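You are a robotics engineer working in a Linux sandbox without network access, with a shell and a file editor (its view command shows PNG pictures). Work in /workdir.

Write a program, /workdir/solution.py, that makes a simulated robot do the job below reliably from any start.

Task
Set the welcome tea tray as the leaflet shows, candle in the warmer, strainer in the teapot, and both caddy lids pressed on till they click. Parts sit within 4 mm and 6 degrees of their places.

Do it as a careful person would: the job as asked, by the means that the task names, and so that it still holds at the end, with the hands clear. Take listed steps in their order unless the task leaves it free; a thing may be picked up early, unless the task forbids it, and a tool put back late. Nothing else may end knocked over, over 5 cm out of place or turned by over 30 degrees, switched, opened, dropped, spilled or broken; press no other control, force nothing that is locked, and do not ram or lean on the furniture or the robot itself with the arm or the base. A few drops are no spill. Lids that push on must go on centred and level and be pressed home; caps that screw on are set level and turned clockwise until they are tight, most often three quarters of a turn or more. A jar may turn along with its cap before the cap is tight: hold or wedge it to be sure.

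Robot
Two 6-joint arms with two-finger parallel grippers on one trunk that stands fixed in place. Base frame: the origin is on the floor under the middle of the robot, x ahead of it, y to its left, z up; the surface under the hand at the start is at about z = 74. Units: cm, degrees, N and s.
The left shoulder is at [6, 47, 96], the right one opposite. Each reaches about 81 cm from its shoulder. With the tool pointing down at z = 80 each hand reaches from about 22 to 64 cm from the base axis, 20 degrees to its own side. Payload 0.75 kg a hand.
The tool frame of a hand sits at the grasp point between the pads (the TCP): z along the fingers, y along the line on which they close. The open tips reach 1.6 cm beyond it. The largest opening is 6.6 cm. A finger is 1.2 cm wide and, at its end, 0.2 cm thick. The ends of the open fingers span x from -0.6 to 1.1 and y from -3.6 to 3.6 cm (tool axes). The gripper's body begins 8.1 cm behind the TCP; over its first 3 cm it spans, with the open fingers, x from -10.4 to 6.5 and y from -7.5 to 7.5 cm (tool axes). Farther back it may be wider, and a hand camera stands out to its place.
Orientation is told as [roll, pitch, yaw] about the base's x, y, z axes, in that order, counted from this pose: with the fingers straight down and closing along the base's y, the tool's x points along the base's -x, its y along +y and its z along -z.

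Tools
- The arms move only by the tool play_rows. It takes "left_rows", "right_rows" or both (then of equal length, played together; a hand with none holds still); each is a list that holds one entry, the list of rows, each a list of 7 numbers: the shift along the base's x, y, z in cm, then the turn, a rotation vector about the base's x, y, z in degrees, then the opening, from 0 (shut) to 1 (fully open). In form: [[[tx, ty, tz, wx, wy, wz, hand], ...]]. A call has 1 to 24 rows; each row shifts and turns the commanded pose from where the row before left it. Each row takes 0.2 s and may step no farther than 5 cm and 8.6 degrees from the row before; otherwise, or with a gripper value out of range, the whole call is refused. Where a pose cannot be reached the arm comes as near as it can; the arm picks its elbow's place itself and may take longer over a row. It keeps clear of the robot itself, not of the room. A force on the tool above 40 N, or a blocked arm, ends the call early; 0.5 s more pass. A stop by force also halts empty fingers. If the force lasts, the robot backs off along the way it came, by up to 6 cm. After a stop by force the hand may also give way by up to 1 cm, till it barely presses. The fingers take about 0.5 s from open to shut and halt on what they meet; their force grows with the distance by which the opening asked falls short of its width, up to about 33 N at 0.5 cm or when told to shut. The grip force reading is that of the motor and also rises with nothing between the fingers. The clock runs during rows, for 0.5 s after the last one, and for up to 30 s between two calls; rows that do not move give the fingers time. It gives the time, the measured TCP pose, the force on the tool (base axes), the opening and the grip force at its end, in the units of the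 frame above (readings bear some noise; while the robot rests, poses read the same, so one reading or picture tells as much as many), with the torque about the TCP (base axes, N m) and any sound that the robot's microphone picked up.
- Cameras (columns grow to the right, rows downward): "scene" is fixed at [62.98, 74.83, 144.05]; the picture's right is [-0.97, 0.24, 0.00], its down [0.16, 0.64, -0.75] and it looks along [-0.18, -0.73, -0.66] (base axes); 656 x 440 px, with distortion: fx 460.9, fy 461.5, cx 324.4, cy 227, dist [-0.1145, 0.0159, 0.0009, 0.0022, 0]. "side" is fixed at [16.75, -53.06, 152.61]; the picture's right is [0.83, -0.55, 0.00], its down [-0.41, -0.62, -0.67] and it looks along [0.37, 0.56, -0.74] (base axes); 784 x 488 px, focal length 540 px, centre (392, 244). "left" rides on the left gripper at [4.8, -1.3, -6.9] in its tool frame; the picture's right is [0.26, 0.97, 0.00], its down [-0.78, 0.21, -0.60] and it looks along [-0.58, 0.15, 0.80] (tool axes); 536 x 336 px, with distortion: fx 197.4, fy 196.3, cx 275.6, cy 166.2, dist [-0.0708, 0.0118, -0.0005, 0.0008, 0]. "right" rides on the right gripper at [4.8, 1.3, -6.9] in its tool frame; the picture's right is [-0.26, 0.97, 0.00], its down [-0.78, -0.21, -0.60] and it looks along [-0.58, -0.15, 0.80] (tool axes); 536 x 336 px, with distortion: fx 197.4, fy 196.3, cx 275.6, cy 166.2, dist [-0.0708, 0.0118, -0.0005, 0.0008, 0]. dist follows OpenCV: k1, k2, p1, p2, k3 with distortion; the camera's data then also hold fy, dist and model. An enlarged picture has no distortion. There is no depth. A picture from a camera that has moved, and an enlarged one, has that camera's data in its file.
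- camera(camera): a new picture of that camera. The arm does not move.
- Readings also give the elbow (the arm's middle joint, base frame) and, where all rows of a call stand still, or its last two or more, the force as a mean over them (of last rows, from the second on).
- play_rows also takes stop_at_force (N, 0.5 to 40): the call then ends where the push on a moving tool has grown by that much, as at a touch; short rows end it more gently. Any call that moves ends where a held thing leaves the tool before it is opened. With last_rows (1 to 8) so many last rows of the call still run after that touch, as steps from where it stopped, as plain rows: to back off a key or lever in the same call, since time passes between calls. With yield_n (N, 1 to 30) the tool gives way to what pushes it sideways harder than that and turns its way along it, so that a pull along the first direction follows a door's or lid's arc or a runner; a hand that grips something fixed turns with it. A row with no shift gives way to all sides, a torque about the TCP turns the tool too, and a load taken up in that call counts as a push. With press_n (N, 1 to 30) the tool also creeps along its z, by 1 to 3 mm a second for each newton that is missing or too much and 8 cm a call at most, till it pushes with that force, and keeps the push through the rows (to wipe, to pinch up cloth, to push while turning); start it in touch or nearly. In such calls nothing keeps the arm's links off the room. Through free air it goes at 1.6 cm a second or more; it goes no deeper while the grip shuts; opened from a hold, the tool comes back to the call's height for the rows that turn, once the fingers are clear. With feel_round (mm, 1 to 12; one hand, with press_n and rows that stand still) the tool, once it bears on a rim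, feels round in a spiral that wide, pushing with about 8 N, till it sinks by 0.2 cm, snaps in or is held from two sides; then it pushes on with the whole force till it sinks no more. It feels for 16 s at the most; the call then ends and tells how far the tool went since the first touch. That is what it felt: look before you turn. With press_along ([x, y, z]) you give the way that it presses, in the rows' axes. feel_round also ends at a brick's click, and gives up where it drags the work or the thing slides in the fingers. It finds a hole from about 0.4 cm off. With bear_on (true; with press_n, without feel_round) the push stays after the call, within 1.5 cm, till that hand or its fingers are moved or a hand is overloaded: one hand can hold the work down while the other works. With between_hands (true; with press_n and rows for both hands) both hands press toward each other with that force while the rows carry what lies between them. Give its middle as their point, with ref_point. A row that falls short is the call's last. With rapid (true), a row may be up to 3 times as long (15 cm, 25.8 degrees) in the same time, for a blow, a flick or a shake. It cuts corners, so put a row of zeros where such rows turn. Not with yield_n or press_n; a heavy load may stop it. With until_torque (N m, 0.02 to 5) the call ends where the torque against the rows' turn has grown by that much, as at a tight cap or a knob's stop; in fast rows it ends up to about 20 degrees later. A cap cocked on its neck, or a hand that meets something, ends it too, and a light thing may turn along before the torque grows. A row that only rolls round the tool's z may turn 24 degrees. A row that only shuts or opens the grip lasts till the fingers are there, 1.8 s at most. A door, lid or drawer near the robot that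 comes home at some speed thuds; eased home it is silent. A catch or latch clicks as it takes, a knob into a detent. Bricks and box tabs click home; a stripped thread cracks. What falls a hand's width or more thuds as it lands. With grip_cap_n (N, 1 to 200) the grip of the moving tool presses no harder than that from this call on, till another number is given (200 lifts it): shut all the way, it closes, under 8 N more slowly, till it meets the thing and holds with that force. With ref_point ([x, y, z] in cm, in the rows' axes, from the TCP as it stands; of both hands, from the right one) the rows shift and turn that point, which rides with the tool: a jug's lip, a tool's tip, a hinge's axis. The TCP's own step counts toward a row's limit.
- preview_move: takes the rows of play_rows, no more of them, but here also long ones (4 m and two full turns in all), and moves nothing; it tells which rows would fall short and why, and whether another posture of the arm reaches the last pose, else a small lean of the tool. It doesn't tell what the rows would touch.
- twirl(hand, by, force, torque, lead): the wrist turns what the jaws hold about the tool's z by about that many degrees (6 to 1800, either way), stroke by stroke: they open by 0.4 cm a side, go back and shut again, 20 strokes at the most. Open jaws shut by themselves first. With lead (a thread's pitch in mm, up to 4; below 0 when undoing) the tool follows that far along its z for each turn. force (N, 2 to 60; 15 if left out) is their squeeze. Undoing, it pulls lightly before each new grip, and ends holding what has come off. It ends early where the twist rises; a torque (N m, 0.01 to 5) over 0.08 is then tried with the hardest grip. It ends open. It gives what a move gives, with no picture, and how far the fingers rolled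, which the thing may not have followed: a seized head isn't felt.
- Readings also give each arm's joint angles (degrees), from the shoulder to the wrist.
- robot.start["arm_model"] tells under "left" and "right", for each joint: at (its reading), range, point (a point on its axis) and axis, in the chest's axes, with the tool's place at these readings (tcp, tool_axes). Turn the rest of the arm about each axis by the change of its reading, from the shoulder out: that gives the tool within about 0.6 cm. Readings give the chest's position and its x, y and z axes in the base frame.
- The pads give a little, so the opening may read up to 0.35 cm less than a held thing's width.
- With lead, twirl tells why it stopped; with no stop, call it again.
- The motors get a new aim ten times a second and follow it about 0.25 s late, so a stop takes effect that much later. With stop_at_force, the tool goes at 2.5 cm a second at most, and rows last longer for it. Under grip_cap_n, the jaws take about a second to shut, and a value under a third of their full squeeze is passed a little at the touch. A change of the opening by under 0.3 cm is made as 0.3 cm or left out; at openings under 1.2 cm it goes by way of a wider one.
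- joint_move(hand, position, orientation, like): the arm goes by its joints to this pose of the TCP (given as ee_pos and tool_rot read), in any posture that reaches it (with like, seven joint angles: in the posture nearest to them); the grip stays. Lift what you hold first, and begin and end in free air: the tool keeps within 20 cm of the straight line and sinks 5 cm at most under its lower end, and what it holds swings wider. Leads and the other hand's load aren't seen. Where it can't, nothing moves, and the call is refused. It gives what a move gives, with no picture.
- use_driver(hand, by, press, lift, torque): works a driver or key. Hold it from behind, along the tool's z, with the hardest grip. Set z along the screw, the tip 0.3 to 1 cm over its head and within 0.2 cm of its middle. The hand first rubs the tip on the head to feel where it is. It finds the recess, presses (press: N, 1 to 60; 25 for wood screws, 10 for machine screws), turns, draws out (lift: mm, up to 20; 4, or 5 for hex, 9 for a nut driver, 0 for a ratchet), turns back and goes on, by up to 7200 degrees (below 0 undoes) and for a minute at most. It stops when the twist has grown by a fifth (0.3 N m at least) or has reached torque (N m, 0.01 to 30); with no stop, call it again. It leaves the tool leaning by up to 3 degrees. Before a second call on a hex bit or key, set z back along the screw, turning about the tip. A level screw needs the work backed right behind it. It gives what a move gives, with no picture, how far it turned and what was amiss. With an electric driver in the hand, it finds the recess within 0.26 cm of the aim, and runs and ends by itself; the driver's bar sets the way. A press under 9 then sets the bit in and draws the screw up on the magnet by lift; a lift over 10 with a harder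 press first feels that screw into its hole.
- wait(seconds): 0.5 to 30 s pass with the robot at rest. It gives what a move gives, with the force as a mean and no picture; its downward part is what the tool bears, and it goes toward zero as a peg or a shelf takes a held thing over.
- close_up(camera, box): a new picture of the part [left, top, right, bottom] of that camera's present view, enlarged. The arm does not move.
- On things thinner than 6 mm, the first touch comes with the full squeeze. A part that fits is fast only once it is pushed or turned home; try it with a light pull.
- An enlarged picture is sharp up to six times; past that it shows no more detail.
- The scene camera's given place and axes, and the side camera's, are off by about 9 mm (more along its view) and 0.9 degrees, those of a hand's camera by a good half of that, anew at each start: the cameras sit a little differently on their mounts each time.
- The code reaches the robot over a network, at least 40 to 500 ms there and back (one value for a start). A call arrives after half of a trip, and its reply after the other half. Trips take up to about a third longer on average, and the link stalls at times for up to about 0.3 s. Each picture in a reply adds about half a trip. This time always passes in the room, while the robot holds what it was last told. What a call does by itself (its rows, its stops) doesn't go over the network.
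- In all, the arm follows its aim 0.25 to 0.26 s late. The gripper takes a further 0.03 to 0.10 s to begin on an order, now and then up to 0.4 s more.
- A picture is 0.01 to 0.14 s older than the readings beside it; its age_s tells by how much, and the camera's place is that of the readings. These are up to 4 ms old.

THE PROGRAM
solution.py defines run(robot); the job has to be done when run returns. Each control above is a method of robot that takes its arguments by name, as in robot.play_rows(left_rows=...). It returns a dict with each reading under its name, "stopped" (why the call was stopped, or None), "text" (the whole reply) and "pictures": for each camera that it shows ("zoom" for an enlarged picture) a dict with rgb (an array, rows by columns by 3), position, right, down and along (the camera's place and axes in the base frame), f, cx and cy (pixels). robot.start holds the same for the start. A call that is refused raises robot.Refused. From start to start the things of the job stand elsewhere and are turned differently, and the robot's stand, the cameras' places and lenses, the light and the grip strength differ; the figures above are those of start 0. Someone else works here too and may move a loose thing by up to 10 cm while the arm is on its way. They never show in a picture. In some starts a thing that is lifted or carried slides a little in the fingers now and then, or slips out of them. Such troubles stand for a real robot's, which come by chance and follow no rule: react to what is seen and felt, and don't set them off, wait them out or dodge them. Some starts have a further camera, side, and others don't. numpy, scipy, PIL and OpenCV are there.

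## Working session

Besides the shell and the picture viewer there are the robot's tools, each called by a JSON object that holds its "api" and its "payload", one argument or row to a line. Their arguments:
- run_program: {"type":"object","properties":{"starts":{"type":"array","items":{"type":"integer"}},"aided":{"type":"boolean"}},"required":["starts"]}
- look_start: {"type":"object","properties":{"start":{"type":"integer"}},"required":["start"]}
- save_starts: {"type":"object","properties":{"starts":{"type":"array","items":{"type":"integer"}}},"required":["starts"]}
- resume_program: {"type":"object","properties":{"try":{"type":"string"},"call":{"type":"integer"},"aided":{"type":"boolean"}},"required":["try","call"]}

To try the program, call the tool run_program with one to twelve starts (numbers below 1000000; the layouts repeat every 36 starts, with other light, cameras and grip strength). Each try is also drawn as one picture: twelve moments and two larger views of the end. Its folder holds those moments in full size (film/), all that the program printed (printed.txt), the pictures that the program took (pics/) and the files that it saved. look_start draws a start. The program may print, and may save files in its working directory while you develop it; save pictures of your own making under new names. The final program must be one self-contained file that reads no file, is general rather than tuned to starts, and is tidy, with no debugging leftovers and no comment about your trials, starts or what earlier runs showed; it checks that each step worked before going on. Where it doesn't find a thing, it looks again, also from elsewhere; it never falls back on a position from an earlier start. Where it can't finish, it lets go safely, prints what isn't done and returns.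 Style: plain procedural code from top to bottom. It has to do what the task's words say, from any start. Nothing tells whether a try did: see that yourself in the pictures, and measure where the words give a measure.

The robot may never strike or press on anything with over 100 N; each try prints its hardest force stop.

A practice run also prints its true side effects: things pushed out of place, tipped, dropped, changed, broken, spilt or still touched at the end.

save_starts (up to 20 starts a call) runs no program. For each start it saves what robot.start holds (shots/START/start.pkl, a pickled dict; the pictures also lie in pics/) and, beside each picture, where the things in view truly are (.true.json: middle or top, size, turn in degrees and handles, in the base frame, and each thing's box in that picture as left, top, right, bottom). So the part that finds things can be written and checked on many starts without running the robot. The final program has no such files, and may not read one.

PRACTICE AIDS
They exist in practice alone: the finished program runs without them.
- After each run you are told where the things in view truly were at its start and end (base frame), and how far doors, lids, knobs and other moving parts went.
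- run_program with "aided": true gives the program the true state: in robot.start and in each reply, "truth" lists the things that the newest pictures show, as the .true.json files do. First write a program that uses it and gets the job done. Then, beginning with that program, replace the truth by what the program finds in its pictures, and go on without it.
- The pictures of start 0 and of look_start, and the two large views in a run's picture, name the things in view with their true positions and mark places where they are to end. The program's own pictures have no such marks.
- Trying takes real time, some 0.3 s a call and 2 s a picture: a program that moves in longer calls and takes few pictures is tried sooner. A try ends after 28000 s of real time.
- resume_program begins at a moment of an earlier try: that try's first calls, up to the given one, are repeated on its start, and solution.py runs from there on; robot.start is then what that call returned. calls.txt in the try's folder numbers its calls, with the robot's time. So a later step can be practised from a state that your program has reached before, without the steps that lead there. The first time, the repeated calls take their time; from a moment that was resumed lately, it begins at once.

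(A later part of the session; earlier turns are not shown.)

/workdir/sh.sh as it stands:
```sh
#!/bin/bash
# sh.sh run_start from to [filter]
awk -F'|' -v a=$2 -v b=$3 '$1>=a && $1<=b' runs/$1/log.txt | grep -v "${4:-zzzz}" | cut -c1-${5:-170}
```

{"api": "run_program", "payload": {
  "starts": [288,290,291,292,293,295,296,297,298,300,302,318]
}}

```text
start 288: the program ran to its end; ended at 964 s after 590 calls; force stops 0; side effects: none; picture: runs/023_start288/film.png
truly, at the start (base frame, cm): welcome tea tray middle [55.1, 6.9, 75.0], turned -85.0 degrees; teapot warmer middle [37.6, 32.6, 76.1], turned 144.0 degrees; warmer candle middle [34.7, 22.6, 74.8], turned -84.0 degrees; steel warmer ring middle [52.0, 32.1, 74.8], turned -78.0 degrees; green teapot middle [64.3, 32.5, 77.7], turned 90.0 degrees; tea strainer middle [36.6, 8.8, 76.5], turned 107.0 degrees; teapot lid middle [49.5, -15.2, 75.5], turned 125.0 degrees; white tea cup middle [74.3, -20.4, 76.6], turned -106.0 degrees; white tea cup middle [70.8, -31.0, 76.6], turned 100.0 degrees; milk portion middle [52.4, -29.4, 75.2], turned -109.0 degrees; milk portion middle [50.0, -23.0, 75.2], turned 27.0 degrees; green tea caddy middle [42.1, -23.4, 77.0], turned -92.0 degrees; red tea caddy middle [38.0, -16.4, 77.0], turned 148.0 degrees; caddy lid middle [43.1, -30.6, 74.8], turned -140.0 degrees; caddy lid middle [59.6, -16.1, 74.8], turned -30.0 degrees; wooden elephant middle [37.1, -39.5, 76.0], turned -96.0 degrees
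truly, at the end (base frame, cm): welcome tea tray middle [55.1, 6.9, 75.0], turned -85.0 degrees; teapot warmer middle [58.1, 15.1, 76.7], turned 84.0 degrees; warmer candle middle [58.1, 15.1, 75.8], turned -68.0 degrees; steel warmer ring middle [58.2, 15.0, 79.0], turned -163.0 degrees; green teapot middle [57.8, 14.7, 82.7], turned -145.0 degrees; tea strainer middle [58.2, 15.1, 84.9], turned 127.0 degrees; teapot lid middle [58.3, 15.1, 88.3], turned 167.0 degrees; white tea cup middle [50.7, -3.3, 77.2], turned -32.0 degrees; white tea cup middle [50.1, 4.4, 77.2], turned 173.0 degrees; milk portion middle [48.5, 11.5, 75.9], turned 57.0 degrees; milk portion middle [48.1, 17.1, 75.9], turned 62.0 degrees; green tea caddy middle [60.3, 4.3, 77.6], turned 153.0 degrees; red tea caddy middle [60.8, -2.7, 77.6], turned -124.0 degrees; caddy lid middle [60.3, 4.3, 80.3], turned 7.0 degrees; caddy lid middle [60.8, -2.7, 80.3], turned -11.0 degrees; leaf sprig middle [39.3, 47.0, 76.4], turned -96.0 degrees
the left arm was stopped in row 6 (left hand): the held thing left the tool; the commanded pose is now the measured one
The tray is set.

start 290: the program ran to its end; ended at 764 s after 467 calls; force stops 0; side effects: none; picture: runs/023_start290/film.png
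truly, at the start (base frame, cm): welcome tea tray middle [52.5, 2.0, 75.0], turned -95.0 degrees; teapot warmer middle [33.7, 21.7, 76.1], turned 98.0 degrees; warmer candle middle [36.9, -1.3, 74.8], turned 175.0 degrees; steel warmer ring middle [46.8, 29.8, 74.8], turned 125.0 degrees; green teapot middle [59.6, 27.2, 77.7], turned 88.0 degrees; tea strainer middle [35.2, 9.2, 76.5], turned 81.0 degrees; teapot lid middle [34.7, -11.5, 75.5], turned -110.0 degrees; white tea cup middle [53.2, -22.0, 76.6], turned -172.0 degrees; white tea cup middle [66.2, -36.0, 76.6], turned 135.0 degrees; milk portion middle [35.2, -19.1, 75.2], turned 97.0 degrees; milk portion middle [72.0, -21.7, 75.2], turned 93.0 degrees; green tea caddy middle [46.9, -29.9, 77.0], turned -53.0 degrees; red tea caddy middle [38.4, -37.9, 77.0], turned -169.0 degrees; caddy lid middle [44.6, -18.0, 74.8], turned 3.0 degrees; caddy lid middle [32.0, -29.2, 74.8], turned -150.0 degrees; thin red candle middle [39.3, -44.0, 77.9], turned 90.0 degrees
truly, at the end (base frame, cm): welcome tea tray middle [52.6, 2.0, 75.0], turned -95.0 degrees; teapot warmer middle [56.9, 9.6, 76.7], turned 152.0 degrees; warmer candle middle [56.9, 9.6, 75.8], turned 105.0 degrees; steel warmer ring middle [57.0, 9.5, 79.0], turned 83.0 degrees; green teapot middle [56.5, 9.3, 82.7], turned -155.0 degrees; tea strainer middle [56.9, 9.7, 84.9], turned 94.0 degrees; teapot lid middle [56.8, 9.7, 88.3], turned -86.0 degrees; white tea cup middle [47.2, 0.5, 77.2], turned -153.0 degrees; white tea cup middle [46.6, -7.3, 77.2], turned 156.0 degrees; milk portion middle [47.4, 13.3, 75.9], turned -162.0 degrees; milk portion middle [46.9, 7.7, 75.9], turned 149.0 degrees; green tea caddy middle [57.3, -1.5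, 77.6], turned 58.0 degrees; red tea caddy middle [56.7, -8.4, 77.6], turned -88.0 degrees; caddy lid middle [57.3, -1.5, 80.3], turned 83.0 degrees; caddy lid middle [56.7, -8.4, 80.3], turned -54.0 degrees; thin red candle middle [39.3, -44.0, 77.9], turned 90.0 degrees
The tray is set.

start 291: the program ran to its end; ended at 676 s after 400 calls; force stops 0; side effects: none; picture: runs/023_start291/film.png
truly, at the start (base frame, cm): welcome tea tray middle [53.4, 1.9, 75.0], turned -82.0 degrees; teapot warmer middle [32.9, 25.6, 76.1], turned 84.0 degrees; warmer candle middle [30.9, 16.0, 74.8], turned -132.0 degrees; steel warmer ring middle [45.8, 29.4, 74.8], turned -61.0 degrees; green teapot middle [59.3, 27.6, 77.7], turned 90.0 degrees; tea strainer middle [31.8, 6.9, 76.5], turned 94.0 degrees; teapot lid middle [33.8, -3.8, 75.5], turned 90.0 degrees; white tea cup middle [45.3, -33.6, 76.6], turned -152.0 degrees; white tea cup middle [54.8, -37.5, 76.6], turned -3.0 degrees; milk portion middle [32.7, -27.1, 75.2], turned 115.0 degrees; milk portion middle [62.9, -21.8, 75.2], turned -80.0 degrees; green tea caddy middle [41.6, -23.2, 77.0], turned -113.0 degrees; red tea caddy middle [54.2, -27.9, 77.0], turned 44.0 degrees; caddy lid middle [34.5, -19.8, 74.8], turned 8.0 degrees; caddy lid middle [32.5, -12.4, 74.8], turned -166.0 degrees; leaf sprig middle [34.3, 42.0, 76.4], turned -96.0 degrees
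truly, at the end (base frame, cm): welcome tea tray middle [53.4, 1.9, 75.0], turned -82.0 degrees; teapot warmer middle [56.0, 10.2, 76.7], turned 18.0 degrees; warmer candle middle [56.0, 10.3, 75.8], turned -140.0 degrees; steel warmer ring middle [55.9, 10.2, 79.0], turned -88.0 degrees; green teapot middle [55.4, 9.9, 82.7], turned -143.0 degrees; tea strainer middle [55.9, 10.3, 84.9], turned 148.0 degrees; teapot lid middle [56.0, 10.3, 88.3], turned 108.0 degrees; white tea cup middle [48.5, -0.8, 77.2], turned -105.0 degrees; white tea cup middle [49.6, -8.5, 77.2], turned 135.0 degrees; milk portion middle [46.6, 6.3, 75.9], turned -17.0 degrees; milk portion middle [45.8, 11.8, 75.9], turned -97.0 degrees; green tea caddy middle [58.7, -0.4, 77.6], turned 1.0 degrees; red tea caddy middle [59.6, -7.4, 77.6], turned 61.0 degrees; caddy lid middle [59.6, -7.4, 80.3], turned -98.0 degrees; caddy lid middle [58.7, -0.4, 80.3], turned 82.0 degrees; thin red candle middle [39.3, -44.0, 77.9], turned 90.0 degrees
The tray is set.

start 292: the program ran to its end; ended at 449 s after 266 calls; force stops 0; side effects: none; picture: runs/023_start292/film.png
truly, at the start (base frame, cm): welcome tea tray middle [51.2, -1.4, 75.0], turned -90.0 degrees; teapot warmer middle [30.2, 22.0, 76.1], turned 144.0 degrees; warmer candle middle [35.9, 7.6, 74.8], turned 33.0 degrees; steel warmer ring middle [44.3, 22.2, 74.8], turned 169.0 degrees; green teapot middle [59.3, 22.5, 77.7], turned 90.0 degrees; tea strainer middle [33.2, -2.0, 76.5], turned 96.0 degrees; teapot lid middle [36.5, -9.7, 75.5], turned 88.0 degrees; white tea cup middle [52.0, -26.2, 76.6], turned 46.0 degrees; white tea cup middle [49.5, -41.0, 76.6], turned 73.0 degrees; milk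 portion middle [32.0, -19.9, 75.2], turned -88.0 degrees; milk portion middle [30.6, -35.6, 75.2], turned 152.0 degrees; green tea caddy middle [60.4, -29.5, 77.0], turned -71.0 degrees; red tea caddy middle [38.4, -22.7, 77.0], turned -110.0 degrees; caddy lid middle [70.7, -35.6, 74.8], turned 66.0 degrees; caddy lid middle [39.6, -38.5, 74.8], turned -5.0 degrees; thin red candle middle [39.3, -49.0, 77.9], turned 90.0 degrees
truly, at the end (base frame, cm): welcome tea tray middle [51.2, -1.4, 75.0], turned -90.0 degrees; teapot warmer middle [54.9, 6.4, 76.7], turned -139.0 degrees; warmer candle middle [54.8, 6.5, 75.8], turned 62.0 degrees; steel warmer ring middle [54.9, 6.3, 79.0], turned 151.0 degrees; green teapot middle [54.4, 6.1, 82.7], turned -149.0 degrees; tea strainer middle [54.7, 6.5, 84.9], turned 129.0 degrees; teapot lid middle [36.5, -9.7, 75.5], turned 88.0 degrees; white tea cup middle [52.0, -26.2, 76.6], turned 46.0 degrees; white tea cup middle [49.5, -41.0, 76.6], turned 73.0 degrees; milk portion middle [32.0, -19.9, 75.2], turned -88.0 degrees; milk portion middle [30.6, -35.6, 75.2], turned 152.0 degrees; green tea caddy middle [60.4, -29.5, 77.0], turned -71.0 degrees; red tea caddy middle [38.4, -22.7, 77.0], turned -110.0 degrees; caddy lid middle [70.7, -35.6, 74.8], turned 66.0 degrees; caddy lid middle [39.6, -38.5, 74.8], turned -5.0 degrees; thin red candle middle [39.3, -49.0, 77.9], turned 90.0 degrees
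The ring does not show any more.
Not done: ring in its place, teapot in its place, strainer in its place, lid in its place, green caddy in its place, red caddy in its place, cap 1 in its place, cap 2 in its place, cup 1 in its place, cup 2 in its place, milk 1 in its place, milk 2 in its place, cap 1 clicked, cap 2 clicked

start 293: the program ran to its end; ended at 702 s after 401 calls; force stops 0; side effects: none; picture: runs/023_start293/film.png
truly, at the start (base frame, cm): welcome tea tray middle [55.6, 13.0, 75.0], turned -87.0 degrees; teapot warmer middle [37.1, 36.0, 76.1], turned 116.0 degrees; warmer candle middle [36.5, 25.2, 74.8], turned -136.0 degrees; steel warmer ring middle [52.1, 35.6, 74.8], turned 176.0 degrees; green teapot middle [64.3, 37.6, 77.7], turned 90.0 degrees; tea strainer middle [35.9, 15.2, 76.5], turned 73.0 degrees; teapot lid middle [35.6, 5.6, 75.5], turned -32.0 degrees; white tea cup middle [72.7, -16.8, 76.6], turned -6.0 degrees; white tea cup middle [57.3, -23.0, 76.6], turned 115.0 degrees; milk portion middle [36.0, -3.9, 75.2], turned -113.0 degrees; milk portion middle [71.6, 16.8, 75.2], turned 137.0 degrees; green tea caddy middle [41.5, -12.9, 77.0], turned 23.0 degrees; red tea caddy middle [55.0, -11.2, 77.0], turned -26.0 degrees; caddy lid middle [65.5, -26.5, 74.8], turned -94.0 degrees; caddy lid middle [63.1, -10.0, 74.8], turned -98.0 degrees; wooden zebra middle [37.1, -56.9, 76.3], turned 85.0 degrees
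truly, at the end (base frame, cm): welcome tea tray middle [55.7, 12.9, 75.0], turned -88.0 degrees; teapot warmer middle [59.1, 21.0, 76.7], turned 59.0 degrees; warmer candle middle [59.0, 21.0, 75.8], turned -133.0 degrees; steel warmer ring middle [59.0, 20.9, 79.0], turned -168.0 degrees; green teapot middle [58.5, 20.6, 82.7], turned -148.0 degrees; tea strainer middle [58.9, 20.9, 84.9], turned 91.0 degrees; teapot lid middle [58.8, 20.9, 88.3], turned -10.0 degrees; white tea cup middle [50.6, 10.7, 77.2], turned 26.0 degrees; white tea cup middle [51.0, 2.9, 77.2], turned -177.0 degrees; milk portion middle [49.3, 17.9, 75.9], turned -81.0 degrees; milk portion middle [49.1, 23.5, 75.9], turned 39.0 degrees; green tea caddy middle [60.8, 10.1, 77.6], turned 96.0 degrees; red tea caddy middle [61.1, 3.2, 77.6], turned 26.0 degrees; caddy lid middle [61.1, 3.2, 80.3], turned -2.0 degrees; caddy lid middle [60.8, 10.1, 80.3], turned -29.0 degrees; leaf sprig middle [39.3, 52.0, 76.4], turned -96.0 degrees
The tray is set.

start 295: the program ran to its end; ended at 970 s after 544 calls; force stops 0; side effects: none; picture: runs/023_start295/film.png
truly, at the start (base frame, cm): welcome tea tray middle [50.7, 1.1, 75.0], turned -86.0 degrees; teapot warmer middle [34.7, 26.2, 76.1], turned 14.0 degrees; warmer candle middle [32.5, 11.9, 74.8], turned -139.0 degrees; steel warmer ring middle [47.9, 26.2, 74.8], turned 105.0 degrees; green teapot middle [62.8, 26.8, 77.7], turned 96.0 degrees; tea strainer middle [30.8, 4.2, 76.5], turned 88.0 degrees; teapot lid middle [34.9, -4.5, 75.5], turned 7.0 degrees; white tea cup middle [57.1, -26.4, 76.6], turned -4.0 degrees; white tea cup middle [64.5, -35.0, 76.6], turned -24.0 degrees; milk portion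 middle [32.8, -26.1, 75.2], turned 141.0 degrees; milk portion middle [28.0, -4.1, 75.2], turned -52.0 degrees; green tea caddy middle [31.8, -15.5, 77.0], turned -17.0 degrees; red tea caddy middle [45.0, -22.0, 77.0], turned -176.0 degrees; caddy lid middle [39.5, -34.7, 74.8], turned 87.0 degrees; caddy lid middle [52.2, -35.1, 74.8], turned -83.0 degrees; thin red candle middle [39.3, -44.0, 77.9], turned 90.0 degrees
truly, at the end (base frame, cm): welcome tea tray middle [50.7, 1.2, 75.0], turned -86.0 degrees; teapot warmer middle [53.9, 9.3, 76.7], turned -43.0 degrees; warmer candle middle [53.8, 9.3, 75.8], turned -127.0 degrees; steel warmer ring middle [53.9, 9.3, 79.0], turned -168.0 degrees; green teapot middle [53.3, 9.0, 82.7], turned -146.0 degrees; tea strainer middle [53.8, 9.2, 84.9], turned 157.0 degrees; teapot lid middle [53.9, 9.2, 88.3], turned 101.0 degrees; white tea cup middle [45.6, -1.2, 77.2], turned 28.0 degrees; white tea cup middle [46.1, -9.0, 77.2], turned -11.0 degrees; milk portion middle [44.2, 6.1, 75.9], turned 28.0 degrees; milk portion middle [43.8, 11.6, 75.9], turned 58.0 degrees; green tea caddy middle [55.9, -1.5, 77.6], turned 57.0 degrees; red tea caddy middle [56.4, -8.5, 77.6], turned -177.0 degrees; caddy lid middle [56.4, -8.5, 80.3], turned -170.0 degrees; caddy lid middle [55.9, -1.5, 80.3], turned 10.0 degrees; thin red candle middle [39.3, -44.0, 77.9], turned 90.0 degrees
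the right arm was stopped in row 9 (right hand): the held thing left the tool; the commanded pose is now the measured one
the hand does not get at the milk 1
The tray is set.

start 296: the program ran to its end; ended at 678 s after 428 calls; force stops 0; side effects: none; picture: runs/023_start296/film.png
truly, at the start (base frame, cm): welcome tea tray middle [54.1, 1.6, 75.0], turned -87.0 degrees; teapot warmer middle [34.6, 16.3, 76.1], turned 110.0 degrees; warmer candle middle [37.6, 33.1, 74.8], turned 158.0 degrees; steel warmer ring middle [47.4, 23.6, 74.8], turned 86.0 degrees; green teapot middle [60.2, 26.5, 77.7], turned 85.0 degrees; tea strainer middle [34.3, 5.2, 76.5], turned 106.0 degrees; teapot lid middle [32.4, -5.0, 75.5], turned 127.0 degrees; white tea cup middle [37.9, -15.0, 76.6], turned 87.0 degrees; white tea cup middle [51.4, -24.8, 76.6], turned 138.0 degrees; milk portion middle [38.8, -35.1, 75.2], turned 147.0 degrees; milk portion middle [31.0, -33.6, 75.2], turned 117.0 degrees; green tea caddy middle [71.3, -28.8, 77.0], turned 153.0 degrees; red tea caddy middle [30.4, -13.8, 77.0], turned 57.0 degrees; caddy lid middle [30.7, -23.7, 74.8], turned -79.0 degrees; caddy lid middle [41.0, -26.5, 74.8], turned 54.0 degrees; thin red candle middle [44.3, -44.0, 77.9], turned 90.0 degrees
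truly, at the end (base frame, cm): welcome tea tray middle [54.2, 1.6, 75.0], turned -87.0 degrees; teapot warmer middle [57.4, 9.7, 76.7], turned 149.0 degrees; warmer candle middle [57.5, 9.6, 75.8], turned 51.0 degrees; steel warmer ring middle [57.5, 9.6, 79.0], turned 109.0 degrees; green teapot middle [57.0, 9.4, 82.7], turned -146.0 degrees; tea strainer middle [57.4, 9.8, 84.9], turned 130.0 degrees; teapot lid middle [57.3, 9.8, 88.3], turned 130.0 degrees; white tea cup middle [49.5, -8.5, 77.2], turned 81.0 degrees; white tea cup middle [49.1, -0.7, 77.2], turned 155.0 degrees; milk portion middle [47.5, 12.1, 75.9], turned -69.0 degrees; milk portion middle [47.8, 6.5, 75.9], turned -122.0 degrees; green tea caddy middle [59.3, -1.2, 77.6], turned -161.0 degrees; red tea caddy middle [59.7, -8.2, 77.6], turned -50.0 degrees; caddy lid middle [59.7, -8.2, 80.3], turned 175.0 degrees; caddy lid middle [59.3, -1.2, 80.3], turned -27.0 degrees; thin red candle middle [39.3, -44.0, 77.9], turned 90.0 degrees
The tray is set.

start 297: the program ran to its end; ended at 980 s after 498 calls; force stops 0; side effects: none; picture: runs/023_start297/film.png
truly, at the start (base frame, cm): welcome tea tray middle [53.3, 12.9, 75.0], turned -87.0 degrees; teapot warmer middle [32.2, 35.7, 76.1], turned 131.0 degrees; warmer candle middle [34.3, 20.5, 74.8], turned -123.0 degrees; steel warmer ring middle [46.8, 39.3, 74.8], turned -8.0 degrees; green teapot middle [59.3, 37.6, 77.7], turned 90.0 degrees; tea strainer middle [33.4, 11.4, 76.5], turned 90.0 degrees; teapot lid middle [36.5, 3.1, 75.5], turned 103.0 degrees; white tea cup middle [52.7, -17.4, 76.6], turned 88.0 degrees; white tea cup middle [70.1, -24.5, 76.6], turned 142.0 degrees; milk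 portion middle [28.6, -3.5, 75.2], turned -128.0 degrees; milk portion middle [27.2, 21.6, 75.2], turned -98.0 degrees; green tea caddy middle [40.2, -13.4, 77.0], turned -85.0 degrees; red tea caddy middle [32.7, -25.2, 77.0], turned -4.0 degrees; caddy lid middle [40.5, -22.8, 74.8], turned 135.0 degrees; caddy lid middle [51.8, -8.4, 74.8], turned 97.0 degrees; thin red candle middle [39.3, -34.0, 77.9], turned 90.0 degrees
truly, at the end (base frame, cm): welcome tea tray middle [53.2, 12.8, 75.0], turned -87.0 degrees; teapot warmer middle [53.4, 22.6, 77.9], turned 119.0 degrees; warmer candle middle [34.3, 20.5, 74.8], turned -123.0 degrees; steel warmer ring middle [46.8, 39.3, 74.8], turned -8.0 degrees; green teapot middle [59.3, 37.6, 77.7], turned 90.0 degrees; tea strainer middle [33.4, 11.4, 76.5], turned 90.0 degrees; teapot lid middle [36.5, 3.1, 75.5], turned 103.0 degrees; white tea cup middle [52.7, -17.4, 76.6], turned 88.0 degrees; white tea cup middle [70.1, -24.5, 76.6], turned 142.0 degrees; milk portion middle [28.6, -3.5, 75.2], turned -128.0 degrees; milk portion middle [27.2, 21.6, 75.2], turned -98.0 degrees; green tea caddy middle [58.4, 10.0, 77.6], turned 4.0 degrees; red tea caddy middle [58.7, 3.0, 77.6], turned 121.0 degrees; caddy lid middle [66.0, 6.6, 76.4], turned -87.0 degrees; caddy lid middle [44.7, 2.1, 76.8], turned 89.0 degrees; wooden tiger middle [32.1, -49.5, 75.8], turned -82.0 degrees
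the left arm was stopped in row 6 (left hand): the held thing left the tool; the commanded pose is now the measured one
the grip on the candle failed
the grip on the candle failed
the grip on the candle failed
the grip on the candle failed
the left arm was stopped in row 6 (left hand): the held thing left the tool; the commanded pose is now the measured one
the grip on the candle failed
the grip on the candle failed
the grip on the candle failed
the left arm was stopped in row 6 (left hand): the held thing left the tool; the commanded pose is now the measured one
the grip on the cap 1 failed
the grip on the cap 2 failed
the left arm was stopped in row 7 (left hand): the held thing left the tool; the commanded pose is now the measured one
the left arm was stopped in row 8 (left hand): the held thing left the tool; the commanded pose is now the measured one
the cap 1 is not where it was
the grip on the cap 1 failed
Not done: warmer in its place, candle in its place, ring in its place, teapot in its place, strainer in its place, lid in its place, cap 1 in its place, cap 2 in its place, cup 1 in its place, cup 2 in its place, milk 1 in its place, milk 2 in its place, cap 1 clicked, cap 2 clicked

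start 298: the program ran to its end; ended at 785 s after 455 calls; force stops 0; side effects: none; picture: runs/023_start298/film.png
truly, at the start (base frame, cm): welcome tea tray middle [50.8, 11.0, 75.0], turned -90.0 degrees; teapot warmer middle [31.4, 38.9, 76.1], turned -127.0 degrees; warmer candle middle [35.2, 19.2, 74.8], turned -112.0 degrees; steel warmer ring middle [45.3, 33.0, 74.8], turned 83.0 degrees; green teapot middle [57.8, 35.8, 77.7], turned 91.0 degrees; tea strainer middle [33.2, 11.3, 76.5], turned -106.0 degrees; teapot lid middle [31.8, -3.2, 75.5], turned 148.0 degrees; white tea cup middle [59.9, -14.6, 76.6], turned 51.0 degrees; white tea cup middle [72.4, -16.8, 76.6], turned -138.0 degrees; milk portion middle [30.3, -18.2, 75.2], turned -64.0 degrees; milk portion middle [37.9, -25.1, 75.2], turned 57.0 degrees; green tea caddy middle [49.8, -20.9, 77.0], turned -7.0 degrees; red tea caddy middle [65.5, 11.1, 77.0], turned 113.0 degrees; caddy lid middle [39.0, -15.8, 74.8], turned 158.0 degrees; caddy lid middle [47.3, -10.4, 74.8], turned -154.0 degrees; leaf sprig middle [46.3, 52.0, 76.4], turned -84.0 degrees
truly, at the end (base frame, cm): welcome tea tray middle [50.8, 11.0, 75.0], turned -90.0 degrees; teapot warmer middle [54.4, 19.1, 76.7], turned 162.0 degrees; warmer candle middle [54.5, 19.1, 75.8], turned -82.0 degrees; steel warmer ring middle [54.4, 19.0, 79.0], turned 43.0 degrees; green teapot middle [53.9, 18.7, 82.7], turned -150.0 degrees; tea strainer middle [54.3, 18.8, 84.9], turned -85.0 degrees; teapot lid middle [54.3, 18.8, 88.3], turned 179.0 degrees; white tea cup middle [45.6, 9.0, 77.2], turned 77.0 degrees; white tea cup middle [45.6, 1.2, 77.2], turned -108.0 degrees; milk portion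 middle [44.6, 21.9, 75.9], turned 47.0 degrees; milk portion middle [44.6, 16.2, 75.9], turned -142.0 degrees; green tea caddy middle [55.8, 8.1, 77.6], turned 79.0 degrees; red tea caddy middle [55.8, 1.1, 77.6], turned 86.0 degrees; caddy lid middle [55.8, 1.1, 80.3], turned 179.0 degrees; caddy lid middle [55.8, 8.1, 80.3], turned -94.0 degrees; leaf sprig middle [40.3, 52.0, 76.4], turned -90.0 degrees
the right arm was stopped in row 6 (right hand): the held thing left the tool; the commanded pose is now the measured one
The tray is set.

start 300: the program ran to its end; ended at 1005 s after 536 calls; force stops 0; side effects: none; picture: runs/023_start300/film.png
truly, at the start (base frame, cm): welcome tea tray middle [48.6, -9.4, 75.0], turned -91.0 degrees; teapot warmer middle [32.9, 13.9, 76.1], turned -87.0 degrees; warmer candle middle [31.4, 24.0, 74.8], turned -90.0 degrees; steel warmer ring middle [47.6, 19.7, 74.8], turned 165.0 degrees; green teapot middle [69.7, 13.6, 77.7], turned 89.0 degrees; tea strainer middle [33.8, -5.0, 76.5], turned 90.0 degrees; teapot lid middle [31.0, -13.2, 75.5], turned 78.0 degrees; white tea cup middle [61.2, -33.6, 76.6], turned 79.0 degrees; white tea cup middle [49.6, -37.0, 76.6], turned -34.0 degrees; milk portion middle [33.6, -24.5, 75.2], turned 30.0 degrees; milk portion middle [31.7, 3.5, 75.2], turned 36.0 degrees; green tea caddy middle [30.3, -48.4, 77.0], turned 177.0 degrees; red tea caddy middle [66.1, -26.0, 77.0], turned -81.0 degrees; caddy lid middle [39.7, -33.9, 74.8], turned -98.0 degrees; caddy lid middle [57.3, -46.9, 74.8], turned 56.0 degrees; leaf sprig middle [34.3, 32.0, 76.4], turned -96.0 degrees
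truly, at the end (base frame, cm): welcome tea tray middle [47.2, -11.4, 75.0], turned -90.0 degrees; teapot warmer middle [50.8, -3.4, 76.7], turned -35.0 degrees; warmer candle middle [50.8, -3.3, 75.8], turned -73.0 degrees; steel warmer ring middle [50.9, -3.4, 79.0], turned 114.0 degrees; green teapot middle [50.5, -3.6, 82.7], turned -151.0 degrees; tea strainer middle [51.0, -3.4, 84.9], turned 29.0 degrees; teapot lid middle [51.0, -3.4, 88.3], turned 28.0 degrees; white tea cup middle [41.9, -21.1, 77.2], turned 100.0 degrees; white tea cup middle [42.0, -13.3, 77.2], turned -22.0 degrees; milk portion middle [41.0, -6.1, 75.9], turned -19.0 degrees; milk portion middle [41.1, -0.5, 75.9], turned 28.0 degrees; green tea caddy middle [52.2, -14.3, 77.6], turned -17.0 degrees; red tea caddy middle [52.2, -21.4, 77.6], turned -70.0 degrees; caddy lid middle [52.2, -14.3, 80.3], turned -90.0 degrees; caddy lid middle [52.2, -21.4, 80.3], turned 166.0 degrees; thin red candle middle [39.3, -54.0, 77.9], turned 90.0 degrees
the left arm was stopped in row 6 (left hand): the held thing left the tool; the commanded pose is now the measured one
the strainer is not where it was
the grip on the strainer failed
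The tray is set.

start 302: the program ran to its end; ended at 641 s after 386 calls; force stops 0; side effects: none; picture: runs/023_start302/film.png
truly, at the start (base frame, cm): welcome tea tray middle [48.7, 2.4, 75.0], turned -92.0 degrees; teapot warmer middle [30.6, 21.0, 76.1], turned 172.0 degrees; warmer candle middle [31.6, 33.1, 74.8], turned 41.0 degrees; steel warmer ring middle [44.2, 28.8, 74.8], turned -149.0 degrees; green teapot middle [61.0, 27.5, 77.7], turned 99.0 degrees; tea strainer middle [37.9, -22.9, 76.5], turned -81.0 degrees; teapot lid middle [31.4, 8.4, 75.5], turned -151.0 degrees; white tea cup middle [56.0, -18.0, 76.6], turned 73.0 degrees; white tea cup middle [47.2, -24.5, 76.6], turned 169.0 degrees; milk portion middle [30.9, -13.9, 75.2], turned -114.0 degrees; milk portion middle [33.1, -2.9, 75.2], turned 110.0 degrees; green tea caddy middle [30.2, -24.0, 77.0], turned 8.0 degrees; red tea caddy middle [59.6, -26.7, 77.0], turned 45.0 degrees; caddy lid middle [49.5, -33.6, 74.8], turned 164.0 degrees; caddy lid middle [31.8, -34.7, 74.8], turned -148.0 degrees; thin red candle middle [39.3, -44.0, 77.9], turned 90.0 degrees
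truly, at the end (base frame, cm): welcome tea tray middle [48.8, 2.4, 75.0], turned -92.0 degrees; teapot warmer middle [52.7, 10.2, 76.7], turned -135.0 degrees; warmer candle middle [52.7, 10.3, 75.8], turned -46.0 degrees; steel warmer ring middle [52.7, 10.3, 79.0], turned 161.0 degrees; green teapot middle [52.4, 10.0, 82.7], turned -150.0 degrees; tea strainer middle [52.7, 10.3, 84.9], turned 53.0 degrees; teapot lid middle [52.9, 10.3, 88.3], turned -148.0 degrees; white tea cup middle [43.3, -7.2, 77.2], turned 87.0 degrees; white tea cup middle [43.6, 0.6, 77.2], turned -167.0 degrees; milk portion middle [42.9, 7.8, 75.9], turned -75.0 degrees; milk portion middle [43.0, 13.4, 75.9], turned 118.0 degrees; green tea caddy middle [53.8, -0.7, 77.6], turned -88.0 degrees; red tea caddy middle [53.6, -7.8, 77.6], turned 65.0 degrees; caddy lid middle [53.6, -7.8, 80.3], turned -113.0 degrees; caddy lid middle [53.8, -0.7, 80.3], turned -25.0 degrees; thin red candle middle [39.3, -44.0, 77.9], turned 90.0 degrees
The tray is set.

start 318: the program ran to its end; ended at 897 s after 524 calls; force stops 0; side effects: none; picture: runs/023_start318/film.png
truly, at the start (base frame, cm): welcome tea tray middle [57.6, -2.7, 75.0], turned -89.0 degrees; teapot warmer middle [37.5, 12.2, 76.1], turned 80.0 degrees; warmer candle middle [32.9, -13.1, 74.8], turned -32.0 degrees; steel warmer ring middle [50.1, 20.5, 74.8], turned 77.0 degrees; green teapot middle [63.9, 21.7, 77.7], turned 96.0 degrees; tea strainer middle [40.6, -15.4, 76.5], turned 176.0 degrees; teapot lid middle [38.4, -37.8, 75.5], turned -75.0 degrees; white tea cup middle [65.8, -41.3, 76.6], turned 136.0 degrees; white tea cup middle [59.0, -32.1, 76.6], turned -8.0 degrees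; milk portion middle [39.3, -25.2, 75.2], turned -71.0 degrees; milk portion middle [41.1, -3.7, 75.2], turned 62.0 degrees; green tea caddy middle [54.0, -40.2, 77.0], turned -60.0 degrees; red tea caddy middle [55.6, -22.7, 77.0], turned -168.0 degrees; caddy lid middle [64.4, -23.0, 74.8], turned 99.0 degrees; caddy lid middle [51.3, -32.1, 74.8], turned 174.0 degrees; thin red candle middle [44.3, -49.0, 77.9], turned 90.0 degrees
truly, at the end (base frame, cm): welcome tea tray middle [54.2, -0.5, 75.0], turned -81.0 degrees; teapot warmer middle [56.5, 7.9, 76.7], turned 34.0 degrees; warmer candle middle [56.5, 8.0, 75.8], turned 3.0 degrees; steel warmer ring middle [56.6, 7.9, 79.0], turned 28.0 degrees; green teapot middle [56.3, 7.6, 82.7], turned -140.0 degrees; tea strainer middle [56.5, 7.9, 84.9], turned -162.0 degrees; teapot lid middle [56.5, 7.8, 88.3], turned -80.0 degrees; white tea cup middle [50.6, -11.0, 77.2], turned -135.0 degrees; white tea cup middle [49.4, -3.3, 77.2], turned 16.0 degrees; milk portion middle [46.3, 9.1, 75.9], turned -161.0 degrees; milk portion middle [47.3, 3.7, 75.9], turned -6.0 degrees; green tea caddy middle [59.6, -2.7, 77.6], turned 53.0 degrees; red tea caddy middle [60.7, -9.6, 77.6], turned -164.0 degrees; caddy lid middle [59.6, -2.7, 80.3], turned 143.0 degrees; caddy lid middle [60.7, -9.6, 80.3], turned 169.0 degrees; thin red candle middle [44.3, -49.0, 77.9], turned 90.0 degrees
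The tray is set.
```

```bash
cd /workdir && cp -r src old/src_023 && grep -n "LOST" runs/023_start292/log.txt | head; awk -F'|' '/LOST/{c=$1; print c; exit}' runs/023_start292/log.txt; grep -B14 -A26 -m1 "LOST" runs/023_start292/log.txt | cut -c1-140
```

```text
2:32|   LOST warmer 0.18 205
120:206|   LOST teapot 0.19 53
32
30|warmer -> warmer left cost 2.1 tilt 12 spot False
32|   LOST warmer 0.18 205
32|   locate 0.67 [ 1.86 -2.32  0.02  0.03 -0.01  0.00]
35|   locate 0.61 [-0.00  0.01  0.00  0.01 -0.00 -0.00]
36|   grip miss [ 0.13 -0.10 -0.05] width 0.43
37|  set down warmer warmer [54.78  6.55 74.79] lean 0
39|   in hand 0.61 [-0.30 -0.16 -0.10  0.67  1.42 -2.41]
41|   in hand 0.64 [ 0.01  0.01 -0.00 -0.20 -0.07  0.14]
46|   lower from [-0.29  0.14  0.84] to -0.15 left [ 0.18 -0.01  0.53]
47|   lower from [-0.29  0.14  0.84] to -0.45 left [0.19 0.03 0.46]
48|   in hand 0.60 [-0.00 -0.05 -0.06  0.88 -0.26 -0.06]
48|   down? [ 0.14 -0.00  0.54] highest 0.55 lean 0.2
51|   lower from [-0.01  0.01  1.10] to -0.15 left [ 0.09 -0.07  0.39]
52|   lower from [-0.01  0.01  1.10] to -0.45 left [ 0.10 -0.08  0.36]
53|   in hand 0.65 [-0.01  0.03  0.06 -0.54 -0.05 -0.01]
53|   down? [ 0.09 -0.03  0.31] highest 0.38 lean 0.9
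54|   sprang [-0.15 -0.08  0.01] 5
56|   let go level 0.65 [ 0.03 -0.01 -0.04] askew 0.66 [ 0.04 -0.03 -0.07] lean 0.5 turn 0.0
56|   seat warmer lost False
56|candle -> candle left cost 5.4 tilt 15 spot False
58|   locate 0.53 [-0.01 -0.00  0.00  0.00 -0.00 -0.00]
63|   locate 0.64 [-0.01  0.00  0.01 -0.02 -0.02 -0.00]
64|   grip miss [-0.07 -0.07 -0.09] width 3.67
65|  set down candle candle [54.84  6.55 75.16] lean 0
67|   in hand 0.70 [ 0.04 -0.21 -0.04  2.31 -0.97 -0.78]
69|   in hand 0.76 [ 0.02 -0.01 -0.04 -2.22  0.97  0.47]
74|   lower from [0.09 0.01 0.95] to -0.15 left [ 0.06 -0.13  0.51]
75|   in hand 0.80 [-0.02 -0.01  0.01  0.42 -0.87 -0.10]
```

```bash
cd /workdir && ./sh.sh 023_start297 30 125 '>>' 135 | head -90
```

```text
30|warmer -> warmer left cost 1.3 tilt 3 spot False
32|   locate 0.75 [-0.00  0.00  0.00  0.01 -0.04 -0.00]
35|   locate 0.74 [ 0.00 -0.00  0.00  0.01 -0.03  0.00]
36|   grip miss [ 0.05 -0.06 -0.12] width 0.36
37|TROUBLE the left arm was stopped in row 6 (left hand): the held thing left the tool; the commanded pose is now the measured one
39|find warmer left [33.24 35.85 74.00]
43|   recognise level 0.77 [32.73 35.22 74.00] lean 0 False
43|   recognise askew 0.79 [32.81 35.13 73.93] lean 2
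43|   recognise level 0.77 [32.72 35.21 74.00] lean 0 False
43|   recognise askew 0.79 [32.79 35.13 73.96] lean 2
43|   recognise askew 0.80 [32.74 35.14 74.04] lean 1
43|warmer -> warmer left cost 1.3 tilt 3 spot False
45|   locate 0.72 [-0.01 -0.00  0.00  0.00 -0.03 -0.00]
49|   locate 0.72 [-0.00 -0.00  0.01  0.01  0.00 -0.00]
50|   grip miss [-0.08 -0.07 -0.02] width 0.33
51|  set down warmer warmer [57.73 21.31 74.77] lean 0
53|   in hand 0.52 [-0.19 -0.13  0.28  1.76 -2.73  0.20]
55|   in hand 0.64 [ 0.16 -0.30 -0.16 -1.71  2.21  2.77]
60|   lower from [-0.21  0.07  1.02] to -0.15 left [ 0.09 -0.01  0.12]
61|   in hand 0.80 [ 0.01 -0.11 -0.08  0.70  0.30  0.02]
61|   down? [-0.05 -0.10  0.20] highest 0.31 lean 1.4
62|   sprang [-0.15  0.09 -0.14] 5
64|   let go level 0.83 [-0.02 -0.12 -0.09] askew 0.83 [-0.01 -0.13 -0.11] lean 0.3 turn 0.0
64|   seat warmer lost False
64|candle -> candle left cost 2.5 tilt 6 spot False
66|   locate 0.53 [-0.03  0.01  0.00 -0.00 -0.00  0.00]
70|   locate 0.76 [-0.01  0.01  0.02  0.02  0.00 -0.00]
71|   grip miss [ 0.14  0.03 -0.04] width 0.0
72|TROUBLE the grip on the candle failed
74|find candle left [35.46 20.59 74.01]
76|   recognise level 0.71 [35.41 20.57 74.01] lean 0 False
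76|   recognise askew 0.71 [35.37 20.61 74.21] lean 1
76|   recognise level 0.71 [35.42 20.57 74.00] lean 0 False
76|   recognise askew 0.71 [35.36 20.60 74.21] lean 1
76|   recognise askew 0.71 [35.14 20.66 74.79] lean 2
76|candle -> candle left cost 2.5 tilt 6 spot False
78|   locate 0.59 [-0.00  0.00  0.00 -0.00 -0.00  0.00]
83|   locate 0.67 [-0.00  0.00 -0.00  0.01 -0.00  0.00]
84|   grip miss [ 0.04 -0.15 -0.02] width 0.0
85|TROUBLE the grip on the candle failed
87|find candle left [35.38 20.61 74.00]
89|   recognise level 0.69 [35.41 20.59 74.00] lean 0 False
89|   recognise askew 0.71 [35.36 20.63 74.18] lean 1
89|   recognise level 0.69 [35.41 20.59 74.00] lean 0 False
89|   recognise askew 0.71 [35.37 20.62 74.17] lean 1
89|   recognise askew 0.72 [35.13 20.69 74.79] lean 2
89|candle -> candle left cost 2.5 tilt 6 spot False
91|   locate 0.65 [-0.01  0.00 -0.01 -0.00  0.00  0.00]
95|   locate 0.66 [-0.01  0.00  0.00 -0.00 -0.00  0.00]
96|   grip miss [-0.01 -0.16 -0.08] width 0.0
97|TROUBLE the grip on the candle failed
99|find candle left [35.37 20.63 74.00]
101|   recognise level 0.71 [35.40 20.57 74.00] lean 0 False
101|   recognise askew 0.72 [35.35 20.58 74.21] lean 1
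101|   recognise level 0.71 [35.40 20.57 74.00] lean 0 False
101|   recognise askew 0.72 [35.35 20.57 74.20] lean 1
101|   recognise askew 0.71 [35.11 20.63 74.81] lean 1
101|candle -> candle left cost 2.5 tilt 6 spot False
103|   locate 0.61 [ 0.00  0.00 -0.00 -0.00  0.00  0.00]
106|   locate 0.64 [-0.01  0.00  0.00  0.01  0.00 -0.00]
107|   grip miss [ 0.02 -0.12 -0.01] width 0.01
108|TROUBLE the grip on the candle failed
110|find candle left [35.38 20.62 74.00]
112|   recognise level 0.73 [35.40 20.57 74.00] lean 0 False
112|   recognise askew 0.74 [35.33 20.55 74.22] lean 1
112|   recognise level 0.73 [35.40 20.57 74.00] lean 0 False
112|   recognise askew 0.74 [35.32 20.56 74.24] lean 1
112|   recognise askew 0.73 [35.11 20.63 74.81] lean 1
112|warmer -> warmer left cost 5.1 tilt 3 spot True
114|   locate 0.75 [-0.01 -0.01 -0.01  0.00  0.02 -0.00]
117|   locate 0.70 [ 0.00  0.00  0.00  0.00  0.01 -0.00]
118|   grip miss [ 0.06 -0.05 -0.04] width 0.44
119|  set down warmer None [36.00 31.00 74.00] lean 0
120|TROUBLE the left arm was stopped in row 6 (left hand): the held thing left the tool; the commanded pose is now the measured one
121|find warmer left [57.70 21.26 74.00]
125|   recognise level 0.50 [56.36 22.63 74.00] lean 0 False
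125|   recognise askew 0.53 [56.69 22.56 73.94] lean 4
125|   recognise askew 0.79 [54.67 23.12 75.87] lean 12
125|candle -> candle left cost 7.4 tilt 15 spot False
```

```bash
cd /workdir && export OMP_NUM_THREADS=1 && cat src/c_edges.py
```

```text
# ------------------------------------------------------------------ pictures and edges
# A thing is a dict with "name", "kind" and "pose". A view is a picture with the pose of its camera.

FAR = 500.0


def make_view(picture):
    axes = np.array([picture["right"], picture["down"], picture["along"]], float).T
    rgb = np.ascontiguousarray(picture["rgb"], np.uint8)
    read = pose(Rotation.from_matrix(axes).as_matrix(), picture["position"])
    return {"rgb": rgb, "read": read, "pose": read.copy(), "f": picture["f"],
            "scale": np.array([picture["f"], picture.get("fy") or picture["f"]]),
            "centre": np.array([picture["cx"], picture["cy"]]),
            "dist": np.zeros(5) if picture.get("dist") is None else np.array(picture["dist"], float),
            "log": cv2.GaussianBlur(np.log(rgb.astype(np.float32) + 25), (0, 0), 0.7),
            "fingers": np.full(rgb.shape[:2], FAR, np.float32)}


def to_pixels(view, local):
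    """Pixels of points given in the camera's frame; far outside the picture where they are not in front."""
    depth = np.maximum(local[..., 2], 0.1)
    x, y = local[..., 0] / depth, local[..., 1] / depth
    k1, k2, p1, p2, k3 = view["dist"]
    r2 = np.minimum(x * x + y * y, 4.0)
    k = np.maximum(1 + r2 * (k1 + r2 * (k2 + r2 * k3)), 0.7)
    bent = np.stack([x * k + 2 * p1 * x * y + p2 * (r2 + 2 * x * x),
                     y * k + 2 * p2 * x * y + p1 * (r2 + 2 * y * y)], -1)
    return bent * view["scale"] + view["centre"] - 0.5


def project(view, points):
    return to_pixels(view, apply(inverse(view["pose"]), points))


def in_picture(view, pixels, border=0):
    height, width = view["rgb"].shape[:2]
    return ((pixels[..., 0] >= border) & (pixels[..., 0] <= width - 1 - border)
            & (pixels[..., 1] >= border) & (pixels[..., 1] <= height - 1 - border))


def lookup(image, pixels):
    """Image values at an array of pixels."""
    flat = pixels.reshape(-1, 2).astype(np.float32)
    padded = np.zeros((len(flat) // 1024 + 1, 1024, 2), np.float32)
    padded.reshape(-1, 2)[:len(flat)] = flat
    values = cv2.remap(image, padded, None, cv2.INTER_LINEAR, borderMode=cv2.BORDER_REPLICATE)
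    return values.reshape(padded.size // 2, -1)[:len(flat)].reshape(pixels.shape[:-1] + image.shape[2:])


def draw_fingers(view, mount, width):
    """Notes for each pixel of a hand's view how far away the finger is that shows there."""
    sections = apply(inverse(mount), finger_sections(np.linspace(1.6, -7.2, 23), width))
    for piece in np.concatenate([sections[:, :-1], sections[:, 1:]], 2).swapaxes(0, 1).reshape(-1, 8, 3):
        if piece[:, 2].min() > 0.5:
            hull = cv2.convexHull(np.rint(to_pixels(view, piece)).astype(np.int32))
            cv2.fillConvexPoly(view["fingers"], hull, float(np.linalg.norm(piece, axis=1).mean() - 0.3))
    view["fingers"] = cv2.erode(view["fingers"], np.ones((7, 7), np.uint8))


def in_sight(view, points, pixels):
    """Which points lie in the picture and are not behind the fingers."""
    return in_picture(view, pixels, 1) & (lookup(view["fingers"], pixels)
                                          > np.linalg.norm(points - view["pose"][:3, 3], axis=-1))


def hidden(points, eye, things):
    """Which of the points lie behind one of the things, seen from the eye."""
    ways, lengths = unit(eye - points), np.linalg.norm(eye - points, axis=1)
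    blocked = np.zeros(len(points), bool)
    for thing in things:
        radius, height = extent(thing["kind"])
        back = inverse(thing["pose"])
        P, W = apply(back, points), ways @ back[:3, :3].T
        middle = np.array([0, 0, height / 2])
        nearest = np.einsum("ij,ij->i", middle - P, W)
        half = radius ** 2 + height ** 2 / 4 - ((P + nearest[:, None] * W - middle) ** 2).sum(1)
        half = np.sqrt(np.maximum(half, 0))
        t, end = np.maximum(nearest - half, 0.12), np.minimum(nearest + half, lengths)
        live = np.flatnonzero((t < end) & ~blocked)
        for _ in range(40):
            if not len(live):
                break
            gap = distance(thing["kind"], P[live] + t[live, None] * W[live])
            blocked[live[gap < -0.06]] = True
            t[live] += np.maximum(gap, 0.12)
            live = live[(gap >= -0.06) & (t[live] < end[live])]
    return blocked


def outline(view, thing, things, spacing=4.0):
    """The thing's edges that this view can see: points, and normals square to edge and line of sight."""
    eye, kind = view["pose"][:3, 3], thing["kind"]
    local_eye = apply(inverse(thing["pose"]), eye)
    step = spacing * max(np.linalg.norm(local_eye) - 2, 6) / view["f"]
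    parts = (finger_edges(step) if kind == "fingers" else tray_edges(local_eye, step) if kind == "tray"
             else round_edges(kind, local_eye, step))
    points = apply(thing["pose"], np.vstack([p for p, _ in parts]))
    normals = np.cross(np.vstack([t for _, t in parts]) @ thing["pose"][:3, :3].T, unit(points - eye))
    keep = in_sight(view, points, project(view, points)) & (np.linalg.norm(normals, axis=1) > 0.25)
    points, normals = points[keep], unit(normals[keep])
    if kind != "fingers" and len(points):
        keep = ~hidden(points, eye, [thing] + [other for other in things if other is not thing])
        points, normals = points[keep], normals[keep]
    return points, normals


def find_edges(view, points, normals, reach):
    """Searches across each edge point. Gives the best few offsets in pixels, their weights and a pixel's size."""
    depth = np.linalg.norm(points - view["pose"][:3, 3], axis=1, keepdims=True)
    pixels = project(view, points)
    across = project(view, points + normals * depth / view["f"]) - pixels
    size = depth[:, 0] / np.linalg.norm(across, axis=1) / view["f"]
    across = unit(across)
    offsets = np.arange(-reach - 1.5, reach + 1.6, 0.5)
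    line = pixels[:, None] + offsets[None, :, None] * across[:, None]
    side = across[:, None, ::-1] * (-1, 1)
    values = lookup(view["log"], line) + lookup(view["log"], line + side) + lookup(view["log"], line - side)
    slope = np.linalg.norm(values[:, 2:] - values[:, :-2], axis=2) / 3
    before, here, after = slope[:, :-2], slope[:, 1:-1], slope[:, 2:]
    strength = np.where((here > before) & (here >= after) & in_sight(view, points[:, None], line[:, 2:-2]), here, 0)
    where = offsets[2:-2] + 0.25 * (before - after) / np.minimum(before - 2 * here + after, -1e-9)
    best = np.argsort(-strength, axis=1)[:, :4]
    strength, where = np.take_along_axis(strength, best, 1), np.take_along_axis(where, best, 1)
    weight = strength ** 2 / (strength ** 2 + 0.04 ** 2)
    return where * (weight > 0), weight, size


def fit_edges(view, shown, things, loose, expected, doubt, reaches=(4, 2)):
    """Moves the loose items (things, or the view itself) till the edges of the shown things fit the picture.

    expected and doubt are the items' poses and their joint covariance as known before. Gives the covariance
    afterwards and, by name, the share of each shown thing's edge points that were found and their number.
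    """
    slots = {id(item): slice(6 * k, 6 * k + 6) for k, item in enumerate(loose)}
    prior, found = np.linalg.inv(doubt), {}
    for reach in reaches:
        blocks = []
        for thing in shown:
            points, normals = outline(view, thing, things)
            if len(points) < 6:
                continue
            where, weight, size = find_edges(view, points, normals, reach)
            J = np.zeros((len(points), len(prior)))
            for item, sign in ((view, -1), (thing, 1)):
                if id(item) in slots:
                    lever = np.radians(np.cross(points - item["pose"][:3, 3], normals))
                    J[:, slots[id(item)]] = sign * np.c_[normals, lever] / size[:, None]
            trust = np.full(len(points), min(1, 60 / len(points)) ** 0.5 / 4)
            blocks.append((J, where, weight, trust, thing["name"]))
        if not blocks:
            break
        J, where, weight, trust = (np.concatenate([block[k] for block in blocks]) for k in range(4))
        start = np.concatenate([difference(item["pose"], before) for item, before in zip(loose, expected)])
        step, finest = np.zeros(len(prior)), max(reach / 6, 0.5)
        for sigma in np.r_[np.geomspace(reach / 2, finest, 6), finest, finest]:
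            miss = where - (J @ step)[:, None]
            share = weight ** 2 * np.exp(-0.5 * (miss / sigma) ** 2)
            share *= (trust / (share.sum(1) + 0.12) / sigma ** 2)[:, None]
            A = (J * share.sum(1, keepdims=True)).T @ J + prior
            step += np.linalg.solve(A, J.T @ (share * miss).sum(1) - prior @ (start + step))
        doubt = np.linalg.inv(A)
        for item in loose:
            item["pose"] = nudged(item["pose"], step[slots[id(item)]])
        found = {name: (float(((abs(where - (J @ step)[:, None]) < 1.0) * weight).max(1).mean()), len(J))
                 for J, where, weight, _, name in blocks}
    return doubt, found


def edge_distances(view):
    """For eight edge directions, how far each pixel is from an edge that runs that way."""
    if "edges" not in view:
        smooth = cv2.GaussianBlur(view["log"], (0, 0), 0.6)
        gx, gy = cv2.Sobel(smooth, -1, 1, 0) / 8, cv2.Sobel(smooth, -1, 0, 1) / 8
        xx, yy, xy = (gx * gx).sum(2), (gy * gy).sum(2), (gx * gy).sum(2)
        angle, size = 0.5 * np.arctan2(2 * xy, xx - yy), np.sqrt(xx + yy)
        gx, gy = (np.clip(size * w * 20000, -32000, 32000).astype(np.int16) for w in (np.cos(angle), np.sin(angle)))
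        edge = cv2.Canny(gx, gy, 400, 900, L2gradient=True) > 0
        maps = [cv2.distanceTransform((~(edge & (abs(np.sin(angle - k * np.pi / 8)) < 0.36))).astype(np.uint8),
                                      cv2.DIST_L2, 3) for k in range(8)]
        view["edges"] = np.minimum(np.array(maps), 60).astype(np.float16)
    return view["edges"]


def match_scores(view, local, directions, sigma):
    """How well sets of edge points (set, point, xyz in the camera's frame) lie on edges of the picture."""
    pixels = to_pixels(view, local)
    inside = in_picture(view, pixels)
    index = np.where(inside[..., None], pixels + 0.5, 0).astype(int)
    gap = edge_distances(view)[directions, index[..., 1], index[..., 0]].astype(np.float32)
    inside &= view["fingers"][index[..., 1], index[..., 0]] > np.linalg.norm(local, axis=-1)
    return np.where(inside, 1 / (1 + (gap / sigma) ** 2), 0.3)


def edge_directions(view, points, normals):
    eye = view["pose"][:3, 3]
    way = project(view, points + 0.01 * np.cross(normals, unit(points - eye))) - project(view, points)
    return np.rint(np.arctan2(way[:, 0], -way[:, 1]) * 8 / np.pi).astype(int) % 8


def outline_scores(view, thing, shifts):
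    """How well the thing's outline lies on edges of the picture after each of these shifts."""
    points, normals = outline(dict(view, fingers=np.full((2, 2), FAR, np.float32)), thing, [], 6.0)
    if len(points) < 10:
        return np.full(len(shifts), 0.3)
    local = apply(inverse(view["pose"]), points + shifts[:, None])
    return match_scores(view, local, edge_directions(view, points, normals), 2.5).mean(1)


def search(view, item, shown, things, doubt, tries=800):
    """Coarse search for the pose of the view or of one thing, as far afield as the covariance says."""
    edges = [outline(view, thing, things, 7.0) for thing in shown]
    points, normals = np.vstack([p for p, _ in edges]), np.vstack([n for _, n in edges])
    if len(points) < 12:
        return 0.0
    random = np.random.default_rng(0)
    pick = random.permutation(len(points))[:160]
    points, directions = points[pick], edge_directions(view, points[pick], normals[pick])
    root = np.linalg.cholesky(doubt)
    origin, back = item["pose"][:3, 3], inverse(view["pose"])
    draws = random.standard_normal((2 * tries, 6)) * 1.2
    draws[0] = 0
    for sigma, width in ((4.0, 0.45), (3.0, 0.25), (2.2, 0.14), (1.6, 0.08), (1.3, 0.04), (1.2, 0)):
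        steps = draws @ root.T
        turns = Rotation.from_rotvec(steps[:, 3:], degrees=True).as_matrix()
        if item is view:
            moved = (points - origin - steps[:, None, :3]) @ turns + origin
        else:
            moved = (points - origin) @ turns.transpose(0, 2, 1) + origin + steps[:, None, :3]
        scores = match_scores(view, apply(back, moved), directions, sigma).mean(1)
        order = np.argsort(0.003 * (draws ** 2).sum(1) - scores)
        best = draws[order[:30]]
        draws = np.vstack([best, best[random.integers(30, size=tries) * random.integers(31, size=tries) // 30]
                           + random.standard_normal((tries, 6)) * width * random.uniform(0.3, 1.5, (tries, 1))])
    item["pose"] = nudged(item["pose"], steps[order[0]])
    return float(scores[order[0]])
```

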